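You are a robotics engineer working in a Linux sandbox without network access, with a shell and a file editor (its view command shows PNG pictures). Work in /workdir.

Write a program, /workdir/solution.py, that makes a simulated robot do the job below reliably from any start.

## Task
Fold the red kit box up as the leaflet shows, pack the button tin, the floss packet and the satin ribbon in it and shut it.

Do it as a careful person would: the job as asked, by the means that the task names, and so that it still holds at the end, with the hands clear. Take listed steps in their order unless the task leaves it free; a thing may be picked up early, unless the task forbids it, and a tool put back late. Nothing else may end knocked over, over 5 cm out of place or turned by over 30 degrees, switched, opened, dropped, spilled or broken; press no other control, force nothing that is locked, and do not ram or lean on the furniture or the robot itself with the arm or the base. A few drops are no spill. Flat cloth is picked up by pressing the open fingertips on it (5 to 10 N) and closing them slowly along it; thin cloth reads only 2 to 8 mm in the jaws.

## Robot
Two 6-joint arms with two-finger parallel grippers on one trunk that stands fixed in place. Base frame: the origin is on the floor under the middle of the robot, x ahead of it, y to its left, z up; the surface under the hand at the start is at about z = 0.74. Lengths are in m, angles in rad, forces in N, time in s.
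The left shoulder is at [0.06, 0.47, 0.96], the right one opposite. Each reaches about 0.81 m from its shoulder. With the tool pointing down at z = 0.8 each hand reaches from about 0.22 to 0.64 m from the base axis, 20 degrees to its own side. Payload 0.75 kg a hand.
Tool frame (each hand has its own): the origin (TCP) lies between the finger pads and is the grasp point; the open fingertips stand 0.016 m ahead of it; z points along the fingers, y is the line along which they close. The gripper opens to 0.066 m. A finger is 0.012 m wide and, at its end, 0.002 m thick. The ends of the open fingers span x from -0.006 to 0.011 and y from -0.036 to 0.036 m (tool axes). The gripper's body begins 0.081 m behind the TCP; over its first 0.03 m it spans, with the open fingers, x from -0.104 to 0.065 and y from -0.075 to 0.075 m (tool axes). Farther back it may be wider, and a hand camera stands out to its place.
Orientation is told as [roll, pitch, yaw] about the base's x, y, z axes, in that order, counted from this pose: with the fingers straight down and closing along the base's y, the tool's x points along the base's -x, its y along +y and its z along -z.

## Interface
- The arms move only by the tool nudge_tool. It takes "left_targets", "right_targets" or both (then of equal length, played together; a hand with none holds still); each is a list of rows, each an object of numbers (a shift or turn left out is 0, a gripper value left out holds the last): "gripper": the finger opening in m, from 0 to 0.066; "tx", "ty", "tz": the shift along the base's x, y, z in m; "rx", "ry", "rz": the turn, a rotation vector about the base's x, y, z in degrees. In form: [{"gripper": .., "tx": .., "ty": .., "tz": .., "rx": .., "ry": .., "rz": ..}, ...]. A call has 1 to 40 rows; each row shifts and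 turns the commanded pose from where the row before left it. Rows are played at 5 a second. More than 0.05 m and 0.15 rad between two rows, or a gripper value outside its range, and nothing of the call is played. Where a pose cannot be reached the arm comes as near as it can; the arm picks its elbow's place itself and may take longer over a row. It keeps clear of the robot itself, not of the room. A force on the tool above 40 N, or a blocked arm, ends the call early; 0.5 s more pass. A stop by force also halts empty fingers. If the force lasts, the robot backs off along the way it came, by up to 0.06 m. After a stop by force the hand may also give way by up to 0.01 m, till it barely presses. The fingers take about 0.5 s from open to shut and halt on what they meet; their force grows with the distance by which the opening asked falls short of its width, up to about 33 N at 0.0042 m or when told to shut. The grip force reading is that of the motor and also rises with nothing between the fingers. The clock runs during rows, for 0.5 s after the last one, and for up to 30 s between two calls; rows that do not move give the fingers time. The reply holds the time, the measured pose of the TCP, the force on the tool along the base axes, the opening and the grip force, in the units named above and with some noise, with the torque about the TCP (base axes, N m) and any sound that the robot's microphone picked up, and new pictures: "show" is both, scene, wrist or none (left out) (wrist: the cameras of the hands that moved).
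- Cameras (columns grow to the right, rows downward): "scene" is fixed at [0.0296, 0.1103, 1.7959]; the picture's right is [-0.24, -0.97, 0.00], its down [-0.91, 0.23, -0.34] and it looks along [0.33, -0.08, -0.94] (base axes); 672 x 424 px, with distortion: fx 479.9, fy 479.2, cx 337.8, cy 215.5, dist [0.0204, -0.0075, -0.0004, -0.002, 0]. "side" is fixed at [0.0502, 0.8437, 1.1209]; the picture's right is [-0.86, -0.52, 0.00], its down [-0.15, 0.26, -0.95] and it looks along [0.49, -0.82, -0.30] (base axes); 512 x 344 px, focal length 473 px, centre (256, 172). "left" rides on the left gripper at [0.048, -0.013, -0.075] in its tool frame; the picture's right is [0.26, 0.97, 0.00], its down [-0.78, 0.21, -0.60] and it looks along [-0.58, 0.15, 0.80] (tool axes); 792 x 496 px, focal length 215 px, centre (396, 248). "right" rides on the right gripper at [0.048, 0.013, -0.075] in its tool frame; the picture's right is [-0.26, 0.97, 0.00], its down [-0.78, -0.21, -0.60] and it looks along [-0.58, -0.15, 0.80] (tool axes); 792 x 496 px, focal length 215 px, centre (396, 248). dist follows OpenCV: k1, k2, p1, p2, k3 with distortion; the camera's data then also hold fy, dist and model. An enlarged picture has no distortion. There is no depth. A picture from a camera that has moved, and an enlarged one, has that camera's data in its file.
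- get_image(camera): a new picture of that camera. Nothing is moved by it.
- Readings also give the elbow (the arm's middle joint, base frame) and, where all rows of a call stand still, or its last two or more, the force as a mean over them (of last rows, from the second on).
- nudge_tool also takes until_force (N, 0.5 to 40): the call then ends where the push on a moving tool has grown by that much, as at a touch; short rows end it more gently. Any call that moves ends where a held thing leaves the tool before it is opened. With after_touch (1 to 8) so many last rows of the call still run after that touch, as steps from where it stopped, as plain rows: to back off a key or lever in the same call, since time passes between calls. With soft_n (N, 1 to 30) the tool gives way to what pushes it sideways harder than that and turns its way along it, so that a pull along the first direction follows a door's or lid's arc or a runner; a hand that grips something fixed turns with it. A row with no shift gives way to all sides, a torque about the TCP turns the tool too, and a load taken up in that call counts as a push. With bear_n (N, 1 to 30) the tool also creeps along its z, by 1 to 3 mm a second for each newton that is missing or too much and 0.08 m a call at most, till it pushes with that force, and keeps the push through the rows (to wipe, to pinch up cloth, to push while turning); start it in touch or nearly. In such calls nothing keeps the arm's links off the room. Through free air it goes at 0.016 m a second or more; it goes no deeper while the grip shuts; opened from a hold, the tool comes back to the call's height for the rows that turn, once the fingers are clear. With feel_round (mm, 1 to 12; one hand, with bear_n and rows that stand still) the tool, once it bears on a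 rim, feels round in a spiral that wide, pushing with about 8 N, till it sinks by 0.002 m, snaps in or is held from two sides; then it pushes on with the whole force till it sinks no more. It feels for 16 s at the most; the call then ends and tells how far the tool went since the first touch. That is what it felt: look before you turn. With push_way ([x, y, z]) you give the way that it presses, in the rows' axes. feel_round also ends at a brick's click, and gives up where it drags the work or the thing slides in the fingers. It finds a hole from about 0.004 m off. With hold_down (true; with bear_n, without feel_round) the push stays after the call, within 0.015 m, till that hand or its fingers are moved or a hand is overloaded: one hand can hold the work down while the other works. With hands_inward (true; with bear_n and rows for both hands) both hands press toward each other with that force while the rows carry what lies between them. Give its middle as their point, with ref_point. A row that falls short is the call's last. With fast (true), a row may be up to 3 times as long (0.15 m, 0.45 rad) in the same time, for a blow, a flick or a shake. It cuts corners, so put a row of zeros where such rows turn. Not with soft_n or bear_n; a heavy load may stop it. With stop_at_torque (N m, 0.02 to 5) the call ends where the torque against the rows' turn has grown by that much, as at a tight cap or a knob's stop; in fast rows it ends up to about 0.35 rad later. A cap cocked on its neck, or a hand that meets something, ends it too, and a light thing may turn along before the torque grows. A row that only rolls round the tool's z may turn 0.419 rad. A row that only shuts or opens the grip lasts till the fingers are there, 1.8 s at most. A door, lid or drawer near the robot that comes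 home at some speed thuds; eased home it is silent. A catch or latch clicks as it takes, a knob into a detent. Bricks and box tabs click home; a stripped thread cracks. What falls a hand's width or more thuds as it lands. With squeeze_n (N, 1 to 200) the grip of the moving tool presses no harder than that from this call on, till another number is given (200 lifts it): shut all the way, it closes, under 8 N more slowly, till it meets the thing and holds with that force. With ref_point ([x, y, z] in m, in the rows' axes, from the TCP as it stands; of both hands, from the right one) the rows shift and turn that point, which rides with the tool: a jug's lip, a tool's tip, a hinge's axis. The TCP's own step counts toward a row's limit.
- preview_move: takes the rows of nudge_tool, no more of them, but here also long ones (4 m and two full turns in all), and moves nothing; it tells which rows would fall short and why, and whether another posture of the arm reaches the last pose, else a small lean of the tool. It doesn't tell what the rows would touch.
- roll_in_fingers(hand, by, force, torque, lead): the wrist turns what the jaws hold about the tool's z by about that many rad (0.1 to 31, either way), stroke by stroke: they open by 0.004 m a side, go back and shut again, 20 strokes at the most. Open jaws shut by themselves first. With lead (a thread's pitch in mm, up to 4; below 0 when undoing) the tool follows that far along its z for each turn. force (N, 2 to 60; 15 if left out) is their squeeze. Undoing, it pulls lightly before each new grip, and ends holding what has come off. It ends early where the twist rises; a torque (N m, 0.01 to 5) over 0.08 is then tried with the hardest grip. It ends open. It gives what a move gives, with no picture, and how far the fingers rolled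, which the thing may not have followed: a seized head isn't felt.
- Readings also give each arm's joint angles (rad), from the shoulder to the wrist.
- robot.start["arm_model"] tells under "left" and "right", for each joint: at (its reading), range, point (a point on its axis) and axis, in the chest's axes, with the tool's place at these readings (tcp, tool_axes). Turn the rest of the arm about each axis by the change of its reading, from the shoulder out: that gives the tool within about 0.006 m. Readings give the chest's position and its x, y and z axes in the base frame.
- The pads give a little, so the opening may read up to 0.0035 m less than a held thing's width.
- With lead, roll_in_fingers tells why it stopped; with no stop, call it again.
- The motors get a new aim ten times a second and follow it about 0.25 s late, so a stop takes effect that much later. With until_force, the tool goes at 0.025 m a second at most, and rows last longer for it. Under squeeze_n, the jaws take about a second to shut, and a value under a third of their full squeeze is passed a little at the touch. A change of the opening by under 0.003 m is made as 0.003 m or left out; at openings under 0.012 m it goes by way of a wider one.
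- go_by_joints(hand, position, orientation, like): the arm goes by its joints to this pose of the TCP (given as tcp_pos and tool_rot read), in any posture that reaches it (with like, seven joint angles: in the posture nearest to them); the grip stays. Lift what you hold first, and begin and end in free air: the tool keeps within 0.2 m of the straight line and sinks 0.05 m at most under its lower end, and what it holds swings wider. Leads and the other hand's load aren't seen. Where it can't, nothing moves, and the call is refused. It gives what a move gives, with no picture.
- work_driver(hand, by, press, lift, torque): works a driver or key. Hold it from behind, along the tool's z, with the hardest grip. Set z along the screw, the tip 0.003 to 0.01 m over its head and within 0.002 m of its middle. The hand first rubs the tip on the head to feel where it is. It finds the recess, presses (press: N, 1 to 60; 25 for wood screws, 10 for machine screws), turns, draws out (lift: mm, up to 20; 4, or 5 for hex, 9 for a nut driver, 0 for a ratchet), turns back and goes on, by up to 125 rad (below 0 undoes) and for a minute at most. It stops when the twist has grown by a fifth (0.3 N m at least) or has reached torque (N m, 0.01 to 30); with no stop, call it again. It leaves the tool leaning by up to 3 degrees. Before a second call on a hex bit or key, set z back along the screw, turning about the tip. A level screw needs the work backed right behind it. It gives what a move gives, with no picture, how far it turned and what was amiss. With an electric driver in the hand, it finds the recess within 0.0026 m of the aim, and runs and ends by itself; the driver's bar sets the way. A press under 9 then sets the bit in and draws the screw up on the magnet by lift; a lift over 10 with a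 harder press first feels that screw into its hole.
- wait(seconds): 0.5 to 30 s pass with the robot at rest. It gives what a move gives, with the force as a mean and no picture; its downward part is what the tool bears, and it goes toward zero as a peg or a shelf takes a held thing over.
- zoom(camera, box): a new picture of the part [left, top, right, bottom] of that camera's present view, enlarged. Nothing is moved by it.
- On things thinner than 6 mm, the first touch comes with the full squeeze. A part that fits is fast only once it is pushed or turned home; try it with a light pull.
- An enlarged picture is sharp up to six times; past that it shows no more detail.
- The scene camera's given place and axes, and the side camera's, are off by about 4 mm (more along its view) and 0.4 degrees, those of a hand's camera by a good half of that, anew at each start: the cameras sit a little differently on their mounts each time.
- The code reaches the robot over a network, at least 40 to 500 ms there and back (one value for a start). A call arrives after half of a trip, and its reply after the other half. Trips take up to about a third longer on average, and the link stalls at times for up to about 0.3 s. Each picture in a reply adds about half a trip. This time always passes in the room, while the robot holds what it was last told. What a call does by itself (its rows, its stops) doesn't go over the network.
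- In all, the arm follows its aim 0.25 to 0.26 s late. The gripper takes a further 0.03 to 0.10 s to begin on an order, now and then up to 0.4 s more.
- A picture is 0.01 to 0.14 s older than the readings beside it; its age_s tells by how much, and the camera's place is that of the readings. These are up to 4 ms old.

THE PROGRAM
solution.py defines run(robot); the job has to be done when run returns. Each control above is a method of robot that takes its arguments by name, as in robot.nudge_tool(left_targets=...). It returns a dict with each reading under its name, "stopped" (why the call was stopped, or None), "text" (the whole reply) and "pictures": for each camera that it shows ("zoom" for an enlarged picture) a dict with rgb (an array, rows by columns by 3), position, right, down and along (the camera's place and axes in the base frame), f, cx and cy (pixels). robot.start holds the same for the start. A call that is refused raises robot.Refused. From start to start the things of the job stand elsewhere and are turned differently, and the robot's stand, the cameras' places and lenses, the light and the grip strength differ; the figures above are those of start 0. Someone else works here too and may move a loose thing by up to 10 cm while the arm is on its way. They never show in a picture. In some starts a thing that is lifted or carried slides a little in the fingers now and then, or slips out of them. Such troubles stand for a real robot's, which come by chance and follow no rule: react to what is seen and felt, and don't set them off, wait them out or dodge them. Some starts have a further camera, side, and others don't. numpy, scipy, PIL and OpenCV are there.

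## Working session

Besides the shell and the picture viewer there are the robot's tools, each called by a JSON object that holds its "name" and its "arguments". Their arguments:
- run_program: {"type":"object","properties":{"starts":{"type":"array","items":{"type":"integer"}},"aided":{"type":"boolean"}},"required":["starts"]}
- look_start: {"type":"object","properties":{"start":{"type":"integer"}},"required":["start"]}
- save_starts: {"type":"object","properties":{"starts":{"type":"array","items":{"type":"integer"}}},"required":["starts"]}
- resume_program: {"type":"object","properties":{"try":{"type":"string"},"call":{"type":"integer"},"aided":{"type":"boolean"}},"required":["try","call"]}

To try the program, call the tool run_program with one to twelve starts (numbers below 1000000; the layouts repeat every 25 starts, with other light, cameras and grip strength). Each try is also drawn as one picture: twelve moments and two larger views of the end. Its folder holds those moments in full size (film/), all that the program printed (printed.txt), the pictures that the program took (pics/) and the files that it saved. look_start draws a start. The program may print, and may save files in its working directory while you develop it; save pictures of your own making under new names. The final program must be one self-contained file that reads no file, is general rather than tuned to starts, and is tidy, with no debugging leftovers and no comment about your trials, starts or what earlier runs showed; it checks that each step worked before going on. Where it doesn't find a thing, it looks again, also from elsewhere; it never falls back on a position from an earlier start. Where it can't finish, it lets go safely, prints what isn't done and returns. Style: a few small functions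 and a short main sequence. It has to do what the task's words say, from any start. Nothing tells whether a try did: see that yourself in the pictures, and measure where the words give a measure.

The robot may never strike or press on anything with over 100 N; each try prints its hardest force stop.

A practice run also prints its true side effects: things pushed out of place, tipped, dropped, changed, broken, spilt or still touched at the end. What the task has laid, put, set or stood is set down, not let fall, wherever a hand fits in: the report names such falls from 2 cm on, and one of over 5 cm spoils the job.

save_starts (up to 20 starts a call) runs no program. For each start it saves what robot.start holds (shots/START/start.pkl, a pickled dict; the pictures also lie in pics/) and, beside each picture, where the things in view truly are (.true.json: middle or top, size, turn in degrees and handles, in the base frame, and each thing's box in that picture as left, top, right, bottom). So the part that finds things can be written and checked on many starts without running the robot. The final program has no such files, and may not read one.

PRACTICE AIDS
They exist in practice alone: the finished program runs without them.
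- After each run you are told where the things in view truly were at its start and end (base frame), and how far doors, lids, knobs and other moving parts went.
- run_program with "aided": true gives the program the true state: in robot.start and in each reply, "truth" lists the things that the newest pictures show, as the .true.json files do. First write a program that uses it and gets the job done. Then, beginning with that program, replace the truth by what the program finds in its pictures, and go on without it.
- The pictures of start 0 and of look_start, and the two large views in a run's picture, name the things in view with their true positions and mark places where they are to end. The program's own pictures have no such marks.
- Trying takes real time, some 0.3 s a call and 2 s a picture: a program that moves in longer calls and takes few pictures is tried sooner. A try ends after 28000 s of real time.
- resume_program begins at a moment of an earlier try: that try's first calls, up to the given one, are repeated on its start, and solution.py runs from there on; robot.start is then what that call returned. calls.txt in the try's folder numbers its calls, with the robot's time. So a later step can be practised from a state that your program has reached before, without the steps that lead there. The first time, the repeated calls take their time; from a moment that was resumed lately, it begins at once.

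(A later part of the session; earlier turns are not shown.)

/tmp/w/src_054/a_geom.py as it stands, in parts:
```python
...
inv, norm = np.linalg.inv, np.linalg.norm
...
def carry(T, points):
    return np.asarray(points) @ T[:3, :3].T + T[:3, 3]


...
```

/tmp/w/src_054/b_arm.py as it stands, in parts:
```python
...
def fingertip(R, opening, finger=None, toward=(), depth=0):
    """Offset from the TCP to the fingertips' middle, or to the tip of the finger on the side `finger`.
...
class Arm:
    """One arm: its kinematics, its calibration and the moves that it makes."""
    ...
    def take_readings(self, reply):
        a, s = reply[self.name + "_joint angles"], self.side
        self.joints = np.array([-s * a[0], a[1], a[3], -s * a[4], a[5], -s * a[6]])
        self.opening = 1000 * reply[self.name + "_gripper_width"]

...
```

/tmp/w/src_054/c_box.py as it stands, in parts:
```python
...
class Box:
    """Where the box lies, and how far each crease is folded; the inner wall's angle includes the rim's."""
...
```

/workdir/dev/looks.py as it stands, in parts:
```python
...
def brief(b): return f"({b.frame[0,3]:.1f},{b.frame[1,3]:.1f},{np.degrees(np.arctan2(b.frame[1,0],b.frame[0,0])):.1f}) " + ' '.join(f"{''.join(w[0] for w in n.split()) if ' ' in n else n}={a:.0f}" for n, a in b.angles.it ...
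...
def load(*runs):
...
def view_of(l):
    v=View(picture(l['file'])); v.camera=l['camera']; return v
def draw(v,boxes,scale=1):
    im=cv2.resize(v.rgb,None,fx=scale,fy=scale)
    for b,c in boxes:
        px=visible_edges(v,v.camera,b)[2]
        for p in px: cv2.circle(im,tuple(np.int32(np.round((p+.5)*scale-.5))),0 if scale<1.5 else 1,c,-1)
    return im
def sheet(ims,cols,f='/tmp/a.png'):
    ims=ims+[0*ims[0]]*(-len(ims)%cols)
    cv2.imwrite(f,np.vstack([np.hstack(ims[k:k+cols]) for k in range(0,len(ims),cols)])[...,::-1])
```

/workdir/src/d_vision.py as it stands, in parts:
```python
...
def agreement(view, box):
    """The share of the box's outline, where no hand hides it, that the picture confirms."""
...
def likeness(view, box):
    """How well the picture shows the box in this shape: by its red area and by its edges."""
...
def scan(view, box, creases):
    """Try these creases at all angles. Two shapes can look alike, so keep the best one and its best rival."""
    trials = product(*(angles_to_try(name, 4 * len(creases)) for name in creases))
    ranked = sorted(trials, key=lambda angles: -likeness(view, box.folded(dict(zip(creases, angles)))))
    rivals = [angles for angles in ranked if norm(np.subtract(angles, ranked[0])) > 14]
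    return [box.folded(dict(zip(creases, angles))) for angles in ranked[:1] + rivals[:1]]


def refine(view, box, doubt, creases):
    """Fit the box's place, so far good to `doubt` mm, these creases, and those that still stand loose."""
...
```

```bash
cd /workdir; python3 dev/b.py 057 | sed 's/{END.*//' | cut -c1-1500; head -20 runs/057_start53/printed.txt
```

```text
##### 057_start27
cal#27: (10, (1.2)) side 1 (364,86,-18.8)  | near#57: #31:packet-none-search . -2/0 8/9 90/89 | far#82: -1/0 8/8 86/83 | ears#102: -2/-1 73/75 -14/-13 73/73 | hem#381: 2/0 0/-0 1/1 0/0 0/-0 2/2 4/0 1/1 8/5 -13/28 34/29 -14/29 34/28 -14/29 33/28 -16/29 35/29 -17/30 {Trouble: the inner doesn't stay folded} -18/30 34/30 -15/30 35/30 30/30 -18/30 36/30 -19/31 35/30 32/31 {Trouble: the inner doesn't stay folded} -20/31 36/31 31/32 -19/32 35/31 32/32 32/32 33/33 {Trouble: the inner doesn't stay folded} -16/33 34/34 78/77 | front#398: 5/5 21/21 45/46 | lock#431: clicks 88/90 | fear#442: -1/-1 99/98 | near_ear#462: -15/-12 99/98 | fwing#487: 1/0 9/10 89/90 | nwing#512: 1/0 9/11 94/94 | flap#534: 1/0 8/7 63/63 | back#565: 18/19 33/34 | tin#580: . . . . | floss#595: . . . . | ribbon#611: . . . . | shut#635: back 93/32 lid 85/92 | 
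##### 057_start29
cal#27: (9, (0.9)) side 1 (457,156,-20.4)  | near#79: . . . . 1/0 4/3 23/24 90/89 | far#104: 7/8 84/83 | ears#124: -1/-1 75/75 -15/-14 73/73 | hem#169: 3/0 1/0 1/0 {#153 F inner 1/0 a=0.47} 1/1 23/21 77/74 | front#181: 7/0 45/45 | lock#235: {#194 !! stopped in row 5 (left hand): the held thing left the tool; the commanded pose is now the measured one roll_over<lock_fron} {Trouble: stopped in row 5 (left hand): the held thing left the tool; the commanded pose is now the measured one} clicks 89/90 | fear#246: -1/-1 99/98 | near_ear#266: -15/-14 99/99 | fwing#291: 9/10 91/91 | nwing#321: -1/0 10/9 96/95 | flap#338: 1/0 25/25 61/61 | back#369: 18/19 33/34 | tin#393: . . . . . . | floss#408: . . . . | ribbon#423: . . . . | shut#447: back 95/34 lid 82/92 | 
##### 057_start31
cal#27: (10, (1.3)) side -1 (445,-68,4.5)  | near#69: . . . . 8/8 87/86 | far#94: 8/10 84/84 | ears#114: -2/-1 74/74 -8/-7 74/74 | hem#159: 2/0 1/0 1/0 1/0 2/1 12/11 76/76 | front#176: 20/20 47/46 | lock#209: clicks 89/90 | fear#220: -2/-1 97/97 | near_ear#240: -8/-7 99/99 | fwing#265: 9/11 92/92 | nwing#290: 1/0 9/10 94/94 | flap#307: 14/14 61/61 | back#338: 17/18 33/34 | tin#362: . . . . . . | floss#385: . #367:packet-none-close_in . . . . . | ribbon#400: . . . . | shut#424: back 93/34 lid 84/92 | 
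##### 057_start33
cal#27: (10, (2.3)) side -1 (356,120,-39.4)  | near#124: . . . . -1/0 -0/0 24/0(e6) {Trouble: the box isn't where it should be} -1/0 0/0 -1/0 -1/0 7/8 88/88 | far#149: -1/0 9/9 84/83 | ears#169: -1/-1 74/74 -12/-11 74/73 | hem#214: 2/0 0/0 0/0 -0/0 1/1 12/11 75/74 | front#231: -1/0 22/21 46/46 | lock#264: clicks 89/90 | fear#275: -1/-1 99/99 | near_ear#295: -11/-11 98/98 | fwing#320: 9/10 88/88 | nwing#360: -1/0 1/0 1/0(e3) 0/0(e3) 14/10 91/90 | flap#382: 3/4 28/29 63/63 | back#413: 18/18 33/34(e4) | tin#428: . . . . | floss#443: . . . . | ribbon#460: . . . . . | shut#491: back 73/34 lid 103/91 back 75/34 lid 103/93 | 
##### 057_start35
cal#27: (10, (1.6)) side 1 (479,41,6.2)  | near#79: . . . . 1/0 2/1 28/28 88/87 | far#110: 7/8 83/83 86/86 | ears#130: -2/-1 74/75 -11/-10 75/75 | hem#165: 4/0 0/0 2/1 16/15 74/74 | front#182: 18/19 46/46 | lock#215: clicks 89/90 | fear#226: -1/-1 99/98 | near_ear#246: -10/-10 100/100 | fwing#271: -1/0 7/10 92/92 | nwing#301: 1/0 8/8 96/95 | flap#318: 28/29 62/62 | back#357: 17/18 33/34 | tin#389: . . . . . . . . | floss#405: . . . . | ribbon#420: . . . . | shut#444: back 95/33 lid 82/92 | 
##### 057_start36
cal#27: (10, (1.7)) side 1 (436,201,-11.6)  | near#69: . . . . 8/8 88/87 | far#94: 7/8 85/84 | ears#114: -2/-1 75/76 -10/-9 72/72 | hem#174: 2/0 1/0 1/0 1/0 1/0 1/0 1/0 2/1 22/19 160/75(e5) | front#191: -0/0(e4) 25/17 49/44(e4) | lock#244: {#212 F front 46/44 inner 87/87} clicks 89/90 | fear#255: -0/-1 98/98 | near_ear#275: -9/-9 99/99 | fwing#300: -2/0 10/9 92/90 | nwing#325: -2/0 14/14 94/93 | flap#347: -2/0 4/4 27/27 63/63 | back#386: 17/18 33/34 | tin#401: . . . . | floss#416: . . . . | ribbon#431: . . . . | shut#455: back 93/34 lid 85/92 | 
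##### 057_start50
cal#27: (10, (1.6)) side 1 (402,38,-4.7)  | near#51: 9/10 87/87 | far#76: 1/0 8/8 85/85 | ears#96: -0/-1 74/74 -11/-10 74/74 | hem#141: 3/0 1/0 1/0 1/0 2/2 25/24 78/75 | front#158: 6/0 22/19 51/50 | lock#213: {#172 !! stopped in row 1 (right hand): the force on the tool passed its limit at 40 N } {Trouble: stopped in row 1 (right hand): the force on the tool passed its limit at 40 N } {#181 F (401,-23,-1.3) ERR [ 0.7 -3.2] 0.2} clicks 89/90 | fear#224: {#218 L fbe 1/-1 tilt 1} 101/99 | near_ear#244: -10/-10 98/97 | fwing#269: 12/12 91/90 | nwing#294: 13/14 94/94 | flap#311: -1/0 16/15 63/62 | back#342: 17/18 34/34 | tin#357: . . . . | floss#373: . . . . | ribbon#388: . . {#382 L (399,-0,0.7) ERR [ 0.8 -4.1] 0.2} . . | shut#412: back 94/33 lid 84/93 | 
##### 057_start53
{Trouble: the right hand can't reach [ 287. 4. 1055.]} {Trouble: the right hand can't reach [ 287. 4. 1055.]} {Trouble: the right hand can't reach [ 287. 4. 1055.]} {Trouble: the right hand can't reach [ 287. 4. 1055.]} {Trouble: the right hand can't reach [ 287. 4. 1055.]} {GAVE UP cal} {Traceback (most recent call last):} {File "solution.py", line 1698, in run} {script(job)} {~~~~~~^^^^^} {File "solution.py", line 1704, in script} {def script(job): steps(job)} {~~~~~^^^^^} {File "solution.py", line 1688, in steps} {let_go(job); job.scene(); print('END', brief(true_box(job)[0]), f't={job.robot.last["clock"]:.0f}')} {~~~~~~^^^^^} {File "solution.py", line 1565, in let_go} {park(arm)} {~~~~^^^^^} {File "solution.py", line 738, in park} {arm.fly(pose((270, 470 * arm.side, TABLE + 240), tool_axes(Z - 0.2 * X, X)), OPEN, height=220)} {~~~~~~~^^^^^^^^^^^^^^^^^^^^^^^^^^^^^^^^^^^^^^^^^^^^^^^^^^^^^^^^^^^^^^^^^^^^^^^^^^^^^^^^^^^^^^^} {File "solution.py", line 222, in fly} {up = self.line(self.goal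, self.above(self.goal, height))} {File "solution.py", line 170, in line} {path += [self.solve(blend(A, B, (k + 1) / steps)) for k in range(steps)]} {~~~~~~~~~~^^^^^^^^^^^^^^^^^^^^^^^^^^^^^^} {File "solution.py", line 145, in solve} {raise Trouble(f"the {self.name} hand can't reach {T[:3, 3].round()}")} {<run_path>.Trouble: the right hand can't reach [ 287. 4. 1055.]}
##### 057_start57
cal#27: (10, (2.0)) side 1 (458,75,3.2)  | near#61: -1/0 -1/0(e3) -1/1(e3) 24/27(e4) 90/88 | far#86: -1/0 7/9 86/85 | ears#106: -1/-1 74/75 -13/-13 73/74 | hem#151: 1/0 1/0 1/0 1/0 2/1 25/23 77/74 | front#163: 6/0 46/46 | lock#196: clicks 89/90 | fear#207: -0/-1 100/99 | near_ear#227: -14/-13 99/98 | fwing#252: -0/0(e4) 8/10 93/93(e4) | nwing#282: 1/0(e3) 1/1(e2) 29/30(e2) 95/95 | flap#304: 2/0 2/-0 11/10 63/63 | back#343: 0/0(e3) 18/18(e3) 34/34(e3) | tin#359: . . . . | floss#374: . . . . | ribbon#390: . . {#384 L (394,-11,0.5) ERR [ 0. -3.7] -0.3} . . | shut#414: back 93/34 lid 86/94 | 
##### 057_start59
cal#27: (10, (1.7)) side -1 (430,-54,11.2)  | near#69: . . . . -1/0 7/8 88/87 | far#94: 8/9 85/84 | ears#114: -1/-1 75/76 -10/-9 73/72 | hem#159: 1/0 1/0 1/0 1/0 2/1 25/23 77/74 | front#176: 5/0 23/20 50/49 | lock#209: clicks 89/90 | fear#220: -1/-1 100/99 | near_ear#240: -10/-9 99/98 | fwing#265: 1/0 12/10 90/90 | nwing#290: 12/13 94/94 | flap#307: 1/0 26/25 64/63 | back#338: 17/18 33/34 | tin#366: . . . . . . . . | floss#381: . . . . | ribbon#396: . . . . | shut#420: back 92/33 lid 86/92 | 
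Trouble: the right hand can't reach [ 287.    4. 1055.]
Trouble: the right hand can't reach [ 287.    4. 1055.]
Trouble: the right hand can't reach [ 287.    4. 1055.]
Trouble: the right hand can't reach [ 287.    4. 1055.]
Trouble: the right hand can't reach [ 287.    4. 1055.]
GAVE UP cal
Traceback (most recent call last):
  File "solution.py", line 1698, in run
    script(job)
    ~~~~~~^^^^^
  File "solution.py", line 1704, in script
    def script(job): steps(job)
                     ~~~~~^^^^^
  File "solution.py", line 1688, in steps
    let_go(job); job.scene(); print('END', brief(true_box(job)[0]), f't={job.robot.last["clock"]:.0f}')
    ~~~~~~^^^^^
  File "solution.py", line 1565, in let_go
    park(arm)
    ~~~~^^^^^
  File "solution.py", line 738, in park
```

```bash
cd /workdir; sed -n '/== ears/,/== hem/p' runs/057_start27/printed.txt | head -50; cat dev/looks.py; cat /tmp/w/lk.py; sed -n '/== front/,/== lock/p' runs/057_start50/printed.txt
```

```text
== ears #102 t=292
  #111 F (394,-26,-0.9)   
  #116 F inner 2/0    
  #121 F inner 0/-0    
  #126 F inner 1/1    
  #131 F inner 0/0    
  #136 F inner 0/-0    
  #141 F inner 2/2    
  #146 F inner 4/0    
  #151 F inner 1/1    
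  #156 F inner 8/5    
  #162 F inner -13/28    
  #167 F inner 34/29    
  #173 F inner -14/29    
  #178 F inner 34/28    
  #184 F inner -14/29    
  #189 F inner 33/28    
  #195 F inner -16/29    
  #200 F inner 35/29    
  #206 F inner -17/30    
Trouble: the inner doesn't stay folded
  #215 F (391,-25,-4.8)   
  #223 F (391,-25,-0.3)   
  #228 F inner -18/30    
  #233 F inner 34/30    
  #239 F inner -15/30    
  #244 F inner 35/30    
  #250 F inner 30/30    
  #256 F inner -18/30    
  #261 F inner 36/30    
  #267 F inner -19/31    
  #272 F inner 35/30    
  #278 F inner 32/31    
Trouble: the inner doesn't stay folded
  #287 F (387,-25,-4.4)   
  #295 F (402,-24,-2.1)   
  #303 F (387,-28,-0.2)   
  #308 F inner -20/31    
  #313 F inner 36/31    
  #319 F inner 31/32    
  #325 F inner -19/32    
  #330 F inner 35/31    
  #336 F inner 32/32    
  #342 F inner 32/32    
  #348 F inner 33/33    
Trouble: the inner doesn't stay folded
  #357 F (384,-27,-3.1)   
  #365 F (399,-24,-0.8)   
  #370 F inner -16/33    
  #375 F inner 34/34    
"""offline data set of looks"""
import sys,glob,pickle,json,os,time
for f in sorted(glob.glob('/workdir/src/[a-y]_*.py')): exec(compile(open(f).read(),f,'exec'))
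np.set_printoptions(precision=1, suppress=True, linewidth=200)
def brief(b): return f"({b.frame[0,3]:.1f},{b.frame[1,3]:.1f},{np.degrees(np.arctan2(b.frame[1,0],b.frame[0,0])):.1f}) " + ' '.join(f"{''.join(w[0] for w in n.split()) if ' ' in n else n}={a:.0f}" for n, a in b.angles.items() if abs(a) > 1.5)
def short_name(n, side):
    n = n[12:]; r, l = ('near', 'far') if side > 0 else ('far', 'near')
    n = n.replace('right', r).replace('left', l).replace('lid wing', 'wing')
    return {'front wall': 'front', 'wall top': 'rim', 'inner wall': 'inner', 'back wall': 'back', 'lid flap': 'flap'}.get(n, n)
def picture(f):
    p=json.load(open(f[:-4]+'.json')); p['rgb']=cv2.imread(f)[...,::-1].copy(); return p
def load(*runs):
    out=[]
    for run in runs:
      for d in sorted(glob.glob(f'/workdir/runs/{run}*')):
        if not os.path.exists(d+'/dev.pkl'): continue
        snaps,looks,calls=pickle.load(open(d+'/dev.pkl','rb'))
        shots=[(n,kw['camera']) for n,name,kw,r in calls if name=='get_image' and kw['camera']!='scene']
        files=sorted([f for f in glob.glob(d+'/pics/*.png') if f.endswith(('left.png','right.png')) and not os.path.basename(f).startswith('000')],key=lambda f:int(os.path.basename(f).split('_')[0]))
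        files=files[len(files)-len(shots):]
        for l in looks:
            k=max(i for i,(n,c) in enumerate(shots) if n<=l['n'])
            assert files[k].endswith(l['arm']+'.png'),(files[k],l['arm'])
            ang=dict(l['true'][1]); side=round(np.linalg.det(l['true'][0])); got={}
            for n,_,_,r in calls:
                if n<=l['n']:
                    for t in r.get('truth') or []:
                        if 'now' in t and t['name'].startswith('red kit box'): got[short_name(t['name'],side)]=t['now']
            if 'inner' in got: got['inner']+=got.get('rim',0)
            l['true']=(l['true'][0],{**ang,**got})
            out.append(dict(l,file=files[k],run=os.path.basename(d)))
    return out
def view_of(l):
    v=View(picture(l['file'])); v.camera=l['camera']; return v
def draw(v,boxes,scale=1):
    im=cv2.resize(v.rgb,None,fx=scale,fy=scale)
    for b,c in boxes:
        px=visible_edges(v,v.camera,b)[2]
        for p in px: cv2.circle(im,tuple(np.int32(np.round((p+.5)*scale-.5))),0 if scale<1.5 else 1,c,-1)
    return im
def sheet(ims,cols,f='/tmp/a.png'):
    ims=ims+[0*ims[0]]*(-len(ims)%cols)
    cv2.imwrite(f,np.vstack([np.hstack(ims[k:k+cols]) for k in range(0,len(ims),cols)])[...,::-1])
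"""lk.py part run...: look accuracy"""
exec(open('/workdir/dev/looks.py').read())
part=int(sys.argv[1]); L=[l for l in load(*sys.argv[2:]) if len(l['creases'])==1][part::2]; E=[]
for l in L:
    if l['run']=='055_start7' and l['n']>140: continue
    v=view_of(l); c=l['creases'][0]; t=l['true'][1][c]
    R=[refine(v,s,l['doubt'],l['creases']) for s in scan(v,Box(*l['belief']),l['creases'])]; K=[likeness(v,b) for b in R]
    e0=R[0].angles[c]-t; e=R[int(np.argmax(K))].angles[c]-t; E.append((e0,e))
    if max(abs(e0),abs(e))>5 or (abs(R[1].angles[c]-R[0].angles[c])>10 and K[0]-K[1]<60): print(l['run'][4:],l['n'],c,'true',round(t),[(round(b.angles[c]),round(k)) for b,k in zip(R,K)],c in l['seen'],flush=True)
print(len(E),(abs(np.array(E))>5).sum(axis=0))
== front #158 t=434
  #172 !! stopped in row 1 (right hand): the force on the tool passed its limit at 40 N (the readings are from after the stop); the commanded pose is now the me  roll_over<lock_front_wall<steps
Trouble: stopped in row 1 (right hand): the force on the tool passed its limit at 40 N (the readings are from after the stop); the commanded pose is now the measured one
  #181 F (401,-23,-1.3) ERR [ 0.7 -3.2] 0.2  
  #194 !!  click, click roll_over<lock_front_wall<steps
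  #213 F front 89/90    
== lock #213 t=583
```

```bash
cd /workdir; cat > /tmp/w/v1.py <<'EOF'
exec(open('/workdir/dev/looks.py').read())
L=[l for l in load('057_start27') if l['n'] in (156,162,167,173)]+[l for l in load('057_start36') if l['creases']==('inner',)][-1:]+[l for l in load('057_start33') if l['creases']==('near side',)][2:3]
ims=[]
for l in L:
    v=view_of(l); B=Box(*l['belief']); S=scan(v,B,l['creases']); R=[refine(v,s,l['doubt'],l['creases']) for s in S]
    print(l['run'],l['n'],'\n belief',brief(B),'\n true',brief(Box(*l['true'])))
    for s,b in zip(S,R): print('   ',round(s.angles[l['creases'][0]]),round(likeness(v,s)),'->',brief(b),round(likeness(v,b)),round(agreement(v,b),2))
    print('   true likeness',round(likeness(v,Box(*l['true']))))
    ims.append(draw(v,[(Box(*l['true']),(0,255,0)),(max(R,key=partial(likeness,v)),(0,255,255))]))
sheet(ims,2)
EOF
python3 /tmp/w/v1.py
```

```text
057_start27 156 
 belief (394.7,-22.7,-0.8) inner=15 fs=77 ffe=73 fbe=-4 ns=85 nfe=75 
 true (395.1,-22.6,-0.7) rim=4 inner=5 fs=78 ffe=74 ns=84 nfe=73 nbe=-13
    8 5582 -> (394.4,-22.4,-0.8) inner=7 fs=77 ffe=73 fbe=-4 ns=85 nfe=75 5579 0.94
    24 5133 -> (394.4,-22.4,-0.8) inner=8 fs=77 ffe=73 fbe=-4 ns=85 nfe=75 5580 0.94
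   true likeness 5592
057_start27 162 
 belief (394.4,-22.4,-0.8) inner=76 fs=77 ffe=73 fbe=-4 ns=85 nfe=75 
 true (394.0,-23.6,-2.1) front=3 rim=5 inner=28 fs=78 ffe=74 ns=83 nfe=73 nbe=-13
    24 3617 -> (393.8,-24.2,-2.2) inner=27 fs=79 ffe=73 fbe=-4 ns=85 nfe=73 3723 0.98
    0 3591 -> (393.8,-24.4,-2.1) inner=-13 fs=79 ffe=73 fbe=-4 ns=85 nfe=73 3745 0.96
   true likeness 3736
057_start27 167 
 belief (393.8,-24.4,-2.1) inner=15 fs=79 ffe=73 fbe=-4 ns=85 nfe=73 
 true (394.0,-22.6,-2.0) front=4 rim=6 inner=29 fs=78 ffe=74 ns=83 nfe=73 nbe=-13
    36 4929 -> (392.7,-23.3,-1.6) inner=34 fs=77 ffe=73 fbe=-3 ns=86 nfe=75 5065 0.77
    20 4615 -> (393.3,-23.2,-1.4) inner=20 fs=78 ffe=73 fbe=-2 ns=86 nfe=75 4657 0.42
   true likeness 5159
057_start27 173 
 belief (392.7,-23.3,-1.6) inner=76 fs=77 ffe=73 fbe=-3 ns=86 nfe=75 
 true (392.7,-23.2,-3.0) front=3 rim=5 inner=29 fs=78 ffe=74 ns=83 nfe=73 nbe=-13
    24 3688 -> (392.6,-23.9,-3.2) inner=28 fs=79 ffe=73 fbe=-3 ns=84 nfe=73 3783 0.98
    0 3649 -> (392.6,-24.1,-3.2) inner=-14 fs=79 ffe=73 fbe=-3 ns=84 nfe=73 3807 0.95
   true likeness 3812
057_start36 174 
 belief (394.5,-19.2,0.3) inner=76 fs=79 ffe=75 fbe=-3 ns=84 nfe=75 nbe=2 
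 true (392.8,-20.9,0.0) rim=66 inner=75 fs=79 ffe=76 ns=84 nfe=75 nbe=-9
    168 3019 -> (394.5,-16.4,0.2) inner=160 fs=81 ffe=78 fbe=-3 ns=85 nfe=78 nbe=2 3049 0.85
    88 3014 -> (394.3,-20.7,0.1) inner=79 fs=81 ffe=75 fbe=-3 ns=85 nfe=74 nbe=2 3044 0.71
   true likeness 3055
057_start33 76 
 belief (451.4,1.8,0.4) ns=15 
 true (459.0,4.1,3.8) 
    24 6554 -> (452.9,3.1,3.8) ns=24 6845 0.39
    8 6352 -> (455.9,1.0,1.1) ns=5 6681 0.26
   true likeness 7071
```

View /tmp/a.png

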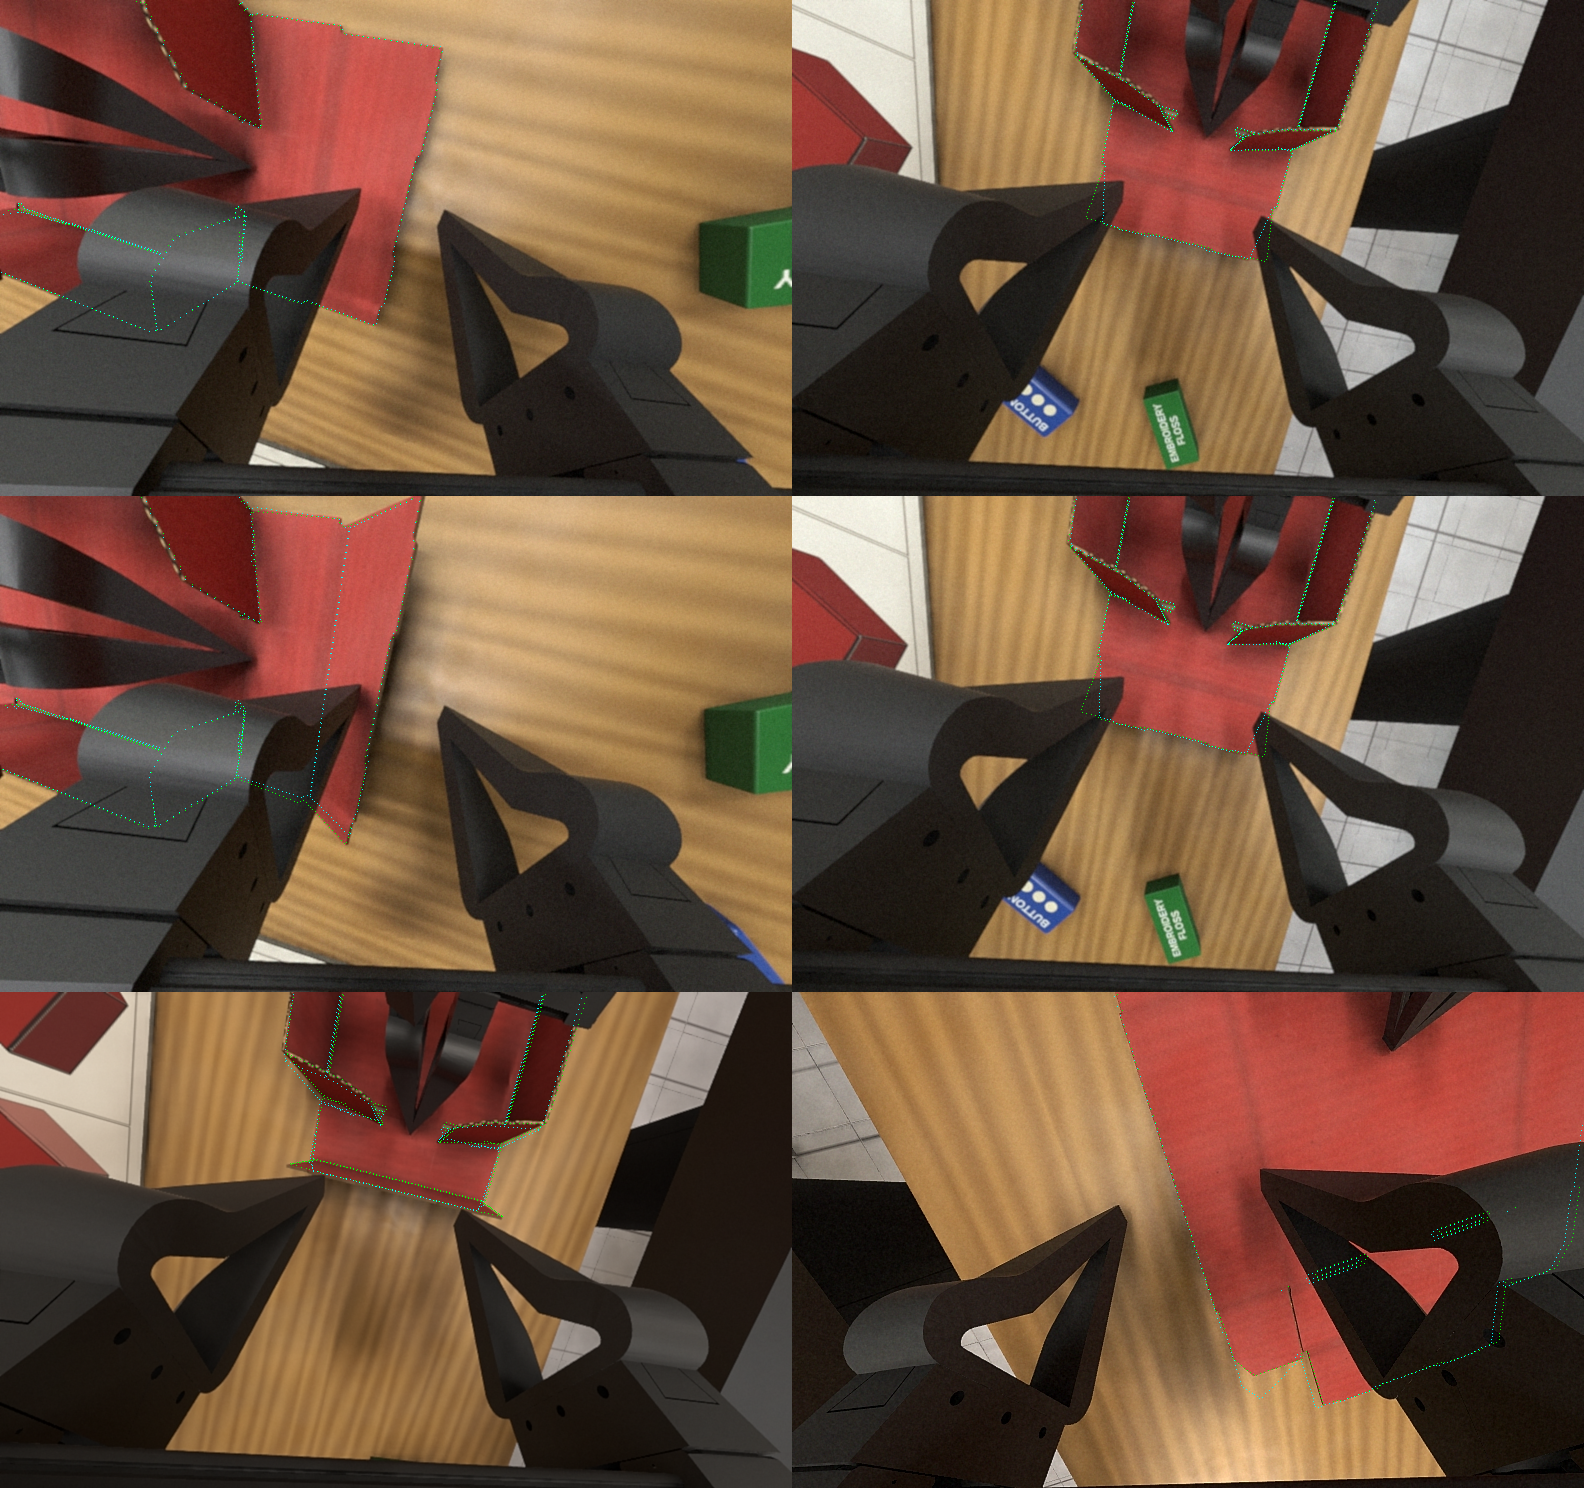

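```bash
cd /workdir; cat > /tmp/w/c1.py <<'EOF'
import pickle,sys,numpy as np
np.set_printoptions(precision=1,suppress=True,linewidth=200)
snaps,looks,calls=pickle.load(open(f'/workdir/runs/{sys.argv[1]}/dev.pkl','rb'))
a,b=map(int,sys.argv[2:4])
for n,name,kw,r in calls:
    if a<=n<=b:
        hs=[h for h in ('left','right') if h+'_targets' in kw] or ['left','right']
        if name=='get_image': print(n,name,kw); continue
        for h in hs:
            rows=kw.get(h+'_targets',[]); d=1000*np.array([[x.get(k,0) for k in ('tx','ty','tz')] for x in rows]).sum(0) if rows else ''
            print(n,name[:5],h[0],len(rows),'cmd',d,'pos',1000*np.array(r[h+'_tcp_pos']),'rot',np.degrees(r[h+'_tool_rot']),'F',np.array(r[h+'_wrist_force']),'w',round(1000*r[h+'_gripper_width'],1),r['stopped'] or '')
EOF
python3 /tmp/w/c1.py 057_start27 152 173; echo; python3 /tmp/w/c1.py 057_start27 371 381; echo;  python3 /tmp/w/c1.py 057_start57 142 151
```

```text
152 nudge l 8 cmd [ 0.3  0.3 -2.7] pos [411.  172.8 772.1] rot [-17.6  17.6  -6.3] F [-1.2  0.3  2.4] w 40.1 
153 nudge l 18 cmd [-22.1 -64.5  -5.5] pos [410.1 147.1 759.3] rot [-17.4  18.2  -5.8] F [-5.5 19.4  6.4] w 41.8 
154 nudge l 5 cmd [4.9 0.9 6.2] pos [410.2 147.  759.4] rot [-17.4  18.1  -5.8] F [-0.3 15.9  2.6] w 42.2 
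155 nudge l 19 cmd [17.2 62.7  2.1] pos [411.2 168.9 774.1] rot [-17.5  17.6  -6.8] F [ 1.3 -0.6  2.5] w 40.1 
156 get_image {'camera': 'left'}
157 nudge l 14 cmd [ 17.8  18.7 -20.5] pos [423.7 190.5 751.5] rot [-36.2  -1.7  -0.1] F [-3.2  1.7  4.1] w 0.0 
158 nudge l 14 cmd [ -4.9 -92.6  24.8] pos [434.4 120.3 772.5] rot [-36.1  -1.9   1.4] F [-8.7 16.9  8.7] w 0.0 
159 wait l 0 cmd  pos [434.7 120.1 772.3] rot [-36.1  -1.9   1.5] F [-8.2 15.3  8.4] w 0.0 
159 wait r 0 cmd  pos [399.9  55.2 755.8] rot [  0.2  33.3 -91.8] F [ -3.4 -10.5  28. ] w 0.0 
160 nudge l 8 cmd [ 0.1 53.2 -0.3] pos [423.2 150.9 776.2] rot [-36.7  -1.7   0.1] F [ 1.9 -2.7  0.7] w 0.0 
161 nudge l 20 cmd [-23.4 -10.6  85.2] pos [402.3 142.9 853.4] rot [-8.5 27.6 85.6] F [ 5.3 -3.  -3.5] w 66.0 
162 get_image {'camera': 'left'}
163 nudge l 21 cmd [ 14.1  30.5 -92. ] pos [414.2 171.1 770.9] rot [-17.3  18.2  -7.4] F [-2.   1.1  3.5] w 40.1 
164 nudge l 18 cmd [-17.8 -54.8  -8.5] pos [398.9 123.4 759.5] rot [-18.6  18.   -9.4] F [-5.2  5.4  4.8] w 40.1 
165 nudge l 5 cmd [5.  1.  6.3] pos [399.3 122.2 760.5] rot [-18.8  17.9  -9.4] F [-5.   3.5  0.5] w 40.1 
166 nudge l 19 cmd [12.8 52.9  5.1] pos [414.4 168.1 774.6] rot [-17.4  17.6  -7.7] F [-1.7  0.7  2.3] w 40.1 
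167 get_image {'camera': 'left'}
168 nudge l 14 cmd [ 15.2  19.3 -19.1] pos [425.1 190.6 754. ] rot [-35.9  -1.4   0.1] F [-5.8  1.6  3.7] w 0.0 
169 nudge l 13 cmd [ -6.3 -92.8  23.1] pos [432.8 120.6 771.1] rot [-35.9  -1.6   1.6] F [-9.2 19.   8.5] w 0.0 
170 wait l 0 cmd  pos [433.3 120.3 770.8] rot [-35.9  -1.6   1.6] F [-8.7 16.4  7.7] w 0.0 
170 wait r 0 cmd  pos [399.2  55.7 755.5] rot [  0.3  33.2 -91.6] F [ -4.7 -12.   27.5] w 0.0 
171 nudge l 8 cmd [ 0.7 53.2 -0.6] pos [424.2 147.9 776.4] rot [-36.7  -1.8  -0.2] F [ 1.9 -0.4  1.2] w 0.0 
172 nudge l 20 cmd [-23.2 -10.4  85.4] pos [401.3 143.2 852.5] rot [-8.2 27.3 85. ] F [ 5.3 -2.3 -3.8] w 66.0 
173 get_image {'camera': 'left'}

371 nudge l 20 cmd [  6.4  32.5 -85.4] pos [415.9 174.  769.6] rot [-17.2  18.2  -6.8] F [-0.9  1.6  2.6] w 39.8 
372 nudge l 18 cmd [-16.6 -54.9  -8.1] pos [403.3 124.3 759.4] rot [-18.8  17.8  -8.5] F [ 2.  -0.2  1.7] w 40.1 
373 nudge l 5 cmd [5.  1.1 6.3] pos [402.8 124.6 759.8] rot [-18.8  18.   -8.5] F [-4.9  2.7  0.2] w 39.8 
374 nudge l 19 cmd [12.  52.9  5.1] pos [417.1 171.  772.7] rot [-17.5  17.6  -7. ] F [-0.3 -1.7  2.5] w 39.8 
375 get_image {'camera': 'left'}
376 nudge l 14 cmd [ 17.4  20.3 -18.9] pos [429.4 195.1 753. ] rot [-35.9  -1.2   0. ] F [-5.5  1.7  4.3] w 0.0 
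377 nudge l 13 cmd [ -5.2 -93.2  23.3] pos [433.9 111.2 773.5] rot [-36.8  -1.8   1. ] F [-3.2  6.1  3.9] w 0.0 
378 wait l 0 cmd  pos [432.6 109.5 773.5] rot [-36.8  -1.8   0.9] F [-4.7  6.9  3.6] w 0.0 
378 wait r 0 cmd  pos [401.9  60.6 756. ] rot [  0.6  33.8 -91.1] F [ 2.2 -0.6 22.7] w 0.0 
379 nudge l 8 cmd [ 0.3 53.2 -0.4] pos [429.  152.5 774.6] rot [-36.7  -1.8   0. ] F [ 3.  -2.4 -0.2] w 0.0 
380 nudge l 20 cmd [-23.4 -10.5  85.2] pos [407.4 145.4 852.2] rot [-8.5 27.4 85.6] F [ 6.  -3.  -3.1] w 66.0 
381 get_image {'camera': 'left'}

142 nudge l 17 cmd [-19.5 -62.9  -5.7] pos [408.9 160.  769.2] rot [-20.5  23.2  -3.6] F [-4.2 18.4  9.2] w 42.0 
143 nudge l 5 cmd [4.6 0.9 6.1] pos [408.9 159.8 769.3] rot [-20.5  23.4  -3.7] F [-6.5 20.2  4.6] w 42.3 
144 nudge l 19 cmd [14.9 61.2  2.6] pos [409.4 181.8 783.6] rot [-20.6  22.4  -4.5] F [ 1.2 -0.7  2.2] w 39.8 
145 get_image {'camera': 'left'}
146 nudge l 14 cmd [ 25.2  15.1 -19.5] pos [430.6 199.  762.4] rot [-40.7   1.6   3.5] F [-4.7  1.1  3.9] w 0.0 
147 nudge l 13 cmd [ -4.7 -90.5  22.8] pos [431.4 116.9 783.9] rot [-40.6   2.    3.5] F [-4.8  6.1  4. ] w 0.0 
148 wait l 0 cmd  pos [431.4 116.4 783.6] rot [-40.6   2.    3.5] F [-5.2  5.1  4.6] w 0.0 
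148 wait r 0 cmd  pos [386.   75.5 751.5] rot [  6.2  32.3 -83.8] F [ 3.6  0.8 24.5] w 0.0 
149 nudge l 8 cmd [-0.9 51.7  0.8] pos [428.1 158.  786.7] rot [-41.2   1.8   3.2] F [-0.3 -0.6  2.1] w 0.0 
150 nudge l 20 cmd [-29.2  -6.6  77.8] pos [400.2 156.1 854.9] rot [-3.  29.4 91.5] F [ 4.9 -1.1 -4.1] w 66.1 
151 get_image {'camera': 'left'}
```

```bash
cd /workdir; cat > /tmp/w/c2.py <<'EOF'
exec(open('/workdir/dev/looks.py').read())
class RB: pass
for d in sorted(sum((glob.glob(f'/workdir/runs/{r}*') for r in sys.argv[1:]),[])):
    snaps,looks,calls=pickle.load(open(d+'/dev.pkl','rb'))
    if 'hem' not in snaps: continue
    st,arms,frame,angles=pickle.loads(snaps['hem'][1]); side=round(np.linalg.det(frame)); A=[]
    for a in arms:
        x=Arm.__new__(Arm); x.__dict__.update(a); A.append(x)
    F,R=A[side<0],A[side>0]; out=[]
    L=[l for l in looks if snaps['ears'][0]<l['n']<=snaps['hem'][0] and l['creases']==('inner',)]
    C={n:(name,kw,r) for n,name,kw,r in calls}
    def tip(arm,n,fr):
        arm.take_readings(C[n][2]); T=arm.tool; return carry(inv(fr),T[:3,3]+fingertip(T[:3,:3],0,None,[-Z]))
    for p,l in zip(L,L[1:]):
        if C[l['n']-3][0]=='wait':
            n=l['n']-3; out.append(f"\n   #{n} rear0 {tip(R,L[0]['n']-1,L[0]['true'][0])[1]:.1f} before {tip(R,p['n']-1,p['true'][0])} during {tip(R,n,l['true'][0])} F tip {tip(F,n,l['true'][0])} force {np.array(C[n][2][F.name+'_wrist_force'])} from {p['true'][1]['inner']:.0f} -> "+' '.join(f"{k}={l['true'][1][k]:.0f}" for k in ('front','rim','inner')))
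    print(d[14:],len(L),*out)
EOF
python3 /tmp/w/c2.py 057 056 | sed 's/  */ /g'
```

```text
056_start25 9 
 #113 rear0 93.7 before [-5.2 93.7 -1.2] during [-4.2 93.1 -0.9] F tip [ 19.7 117.2 21.2] force [-4. 4. 2.9] from 0 -> front=0 rim=0 inner=0 
 #149 rear0 93.7 before [-3.7 93.9 -0.4] during [-4.3 93.4 -0.4] F tip [ 22.4 119.8 22.1] force [-4.7 5. 4.8] from 15 -> front=0 rim=1 inner=75
056_start26 10 
 #201 rear0 93.9 before [-5.2 93.9 0.4] during [-4.8 93.9 0.4] F tip [ 23.6 121. 23.4] force [-6.4 4.6 4.2] from 23 -> front=0 rim=62 inner=71
056_start27 4 
 #211 rear0 92.2 before [-2.2 91.5 -1.3] during [-1.9 91.4 -1.2] F tip [ 22.4 118.6 22.3] force [-4. 4.9 3.5] from 16 -> front=0 rim=59 inner=75
056_start29 7 
 #230 rear0 91.1 before [ 0.2 91.7 -0.6] during [ 0.9 91.5 -0.5] F tip [ 24.2 122.1 23. ] force [-5.6 6.3 5.1] from 17 -> front=0 rim=61 inner=73
056_start30 7 
 #173 rear0 93.5 before [-4.1 93.8 0.7] during [-3.7 93.9 0.8] F tip [ 22. 119.4 21.7] force [-4.6 -4.3 4.1] from 23 -> front=0 rim=67 inner=75
056_start31 7 
 #156 rear0 92.6 before [-1.9 92.4 -0.6] during [-2. 92.4 -0.6] F tip [ 24.4 121.2 22.5] force [-4. -5.6 4.1] from 22 -> front=0 rim=63 inner=74
056_start32 4 
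 #134 rear0 94.1 before [ 0.1 94.1 -1.3] during [-0.1 93.7 -1.3] F tip [ 21.8 119.2 23.2] force [-5.2 4.6 5.3] from 22 -> front=0 rim=65 inner=74
056_start34 4 
 #141 rear0 92.6 before [ 0.6 92.4 -0.9] during [ 1. 91.8 -0.8] F tip [ 23.4 119.6 21.8] force [-6. -6.4 5.4] from 17 -> front=0 rim=64 inner=75
056_start7 7 
 #164 rear0 94.6 before [-3.7 94.1 -1. ] during [-3.6 93.9 -1. ] F tip [ 22.1 117.9 21.9] force [-4.9 5.9 3.9] from 22 -> front=0 rim=68 inner=76
057_start27 39 
 #159 rear0 90.4 before [-1.4 89.9 -1.6] during [-1.9 89.8 -1.5] F tip [ 29.3 136.1 19.3] force [-8.2 15.3 8.4] from 5 -> front=3 rim=5 inner=28 
 #170 rear0 90.4 before [-3.3 90. -1.2] during [-2.3 89.1 -1.5] F tip [ 27.1 136.4 17.9] force [-8.7 16.4 7.7] from 29 -> front=3 rim=5 inner=29 
 #181 rear0 90.4 before [-5.1 90.1 -2. ] during [-4.2 89.3 -2. ] F tip [ 28.6 136.5 18.5] force [-7.1 14.1 7.1] from 28 -> front=3 rim=5 inner=29 
 #192 rear0 90.4 before [-5.9 90.6 -1.3] during [-5. 89.9 -1.3] F tip [ 27.3 136. 19. ] force [-7.7 13.9 7.1] from 28 -> front=4 rim=5 inner=29 
 #203 rear0 90.4 before [-6.2 89.8 -1.3] during [-5.4 89.7 -1.3] F tip [ 27.2 135.9 19.2] force [-8.1 15.2 6.4] from 29 -> front=4 rim=5 inner=30 
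 #236 rear0 90.4 before [-2.1 90.1 -1.2] during [-0.1 88.9 -2.6] F tip [ 27.3 136.5 17.3] force [-6.9 14.9 6.9] from 30 -> front=3 rim=5 inner=30 
 #247 rear0 90.4 before [-2.4 89.7 -2.3] during [-0.7 88.8 -2.3] F tip [ 25.3 135.6 17.9] force [-8.4 15.2 6.7] from 30 -> front=3 rim=5 inner=30 
 #253 rear0 90.4 before [-1.7 89.4 -2.3] during [ 0.3 88.8 -2.4] F tip [ 28.9 136. 18.4] force [-9. 16. 7.6] from 30 -> front=4 rim=5 inner=30 
 #264 rear0 90.4 before [-2.7 89.4 -2.3] during [-1.6 89.1 -2.3] F tip [ 27.6 135.8 18.7] force [-7.3 14.3 7. ] from 30 -> front=4 rim=5 inner=31 
 #275 rear0 90.4 before [-3.9 89.9 -2.2] during [-1.7 89. -2.4] F tip [ 27.4 136.8 17.1] force [-8. 15.7 7.8] from 30 -> front=4 rim=5 inner=31 
 #316 rear0 90.4 before [-1.8 89.8 -1.9] during [ 0.7 88.9 -1.7] F tip [ 28.9 135. 19.8] force [-8.5 15.9 7.6] from 31 -> front=4 rim=5 inner=32 
 #322 rear0 90.4 before [-0.7 89.4 -1.8] during [-0. 89.6 -1.2] F tip [ 28.1 135.9 18.9] force [-8.4 16.4 7.3] from 32 -> front=4 rim=6 inner=32 
 #333 rear0 90.4 before [-2.2 89.7 -2.3] during [-0.8 89.5 -1.2] F tip [ 26.7 136.5 16.7] force [-6.8 15. 7.7] from 31 -> front=3 rim=6 inner=32 
 #339 rear0 90.4 before [-2.2 90. -2.3] during [-1.8 89.5 -1.2] F tip [ 28.8 135.9 18.9] force [-8. 16.4 8.1] from 32 -> front=4 rim=6 inner=32 
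 #345 rear0 90.4 before [-3.2 90. -2.3] during [-1.9 89.8 -1.2] F tip [ 29.6 136.5 18.5] force [-8. 15.8 7.2] from 32 -> front=4 rim=6 inner=33 
 #378 rear0 90.4 before [-4.8 91.5 -1.2] during [-4.8 91.4 -1.2] F tip [ 23.7 120.6 20.8] force [-4.7 6.9 3.6] from 34 -> front=0 rim=7 inner=77
057_start29 7 
 #166 rear0 93.4 before [-0.3 93.9 -0.7] during [-0.3 93.9 -0.7] F tip [ 23.6 122.2 21.7] force [-5.1 5.5 5.7] from 21 -> front=0 rim=65 inner=74
057_start31 7 
 #156 rear0 93.1 before [-3. 93.2 0. ] during [-1.7 93. -0.1] F tip [ 23.5 121.1 21.5] force [-4.2 -4.8 3.9] from 11 -> front=0 rim=1 inner=76
057_start33 7 
 #211 rear0 89.9 before [-1.6 90.3 -4.1] during [-1.1 90.3 -4.1] F tip [ 22.4 120.4 21.7] force [-5. -5.6 3.3] from 11 -> front=0 rim=1 inner=74
057_start35 5 
 #162 rear0 95.0 before [-2.2 95. 0.2] during [-1.8 95. 0.2] F tip [ 24.5 121.5 22.4] force [-4.5 5.1 4.4] from 15 -> front=0 rim=1 inner=74
057_start36 10 
 #171 rear0 93.5 before [ 1.6 93.1 -0.5] during [ 1.5 92.9 -0.5] F tip [ 22.6 120.3 22. ] force [-5. 5.4 4.5] from 19 -> front=0 rim=66 inner=75
057_start50 7 
 #138 rear0 95.0 before [-2. 94.4 -0.9] during [-2.1 94.3 -0.9] F tip [ 22.5 118.5 22.5] force [-2.4 3.9 3.6] from 24 -> front=0 rim=63 inner=75
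057_start57 7 
 #148 rear0 95.8 before [-3. 95.5 -1.4] during [-3. 95.5 -1.4] F tip [ 22.4 120.9 22.2] force [-5.2 5.1 4.6] from 23 -> front=0 rim=66 inner=74
057_start59 7 
 #156 rear0 93.1 before [-2.4 93.7 -0.9] during [-2.6 93.5 -0.9] F tip [ 24.8 120.4 22.7] force [-6.3 -5.5 4. ] from 23 -> front=0 rim=61 inner=74
```

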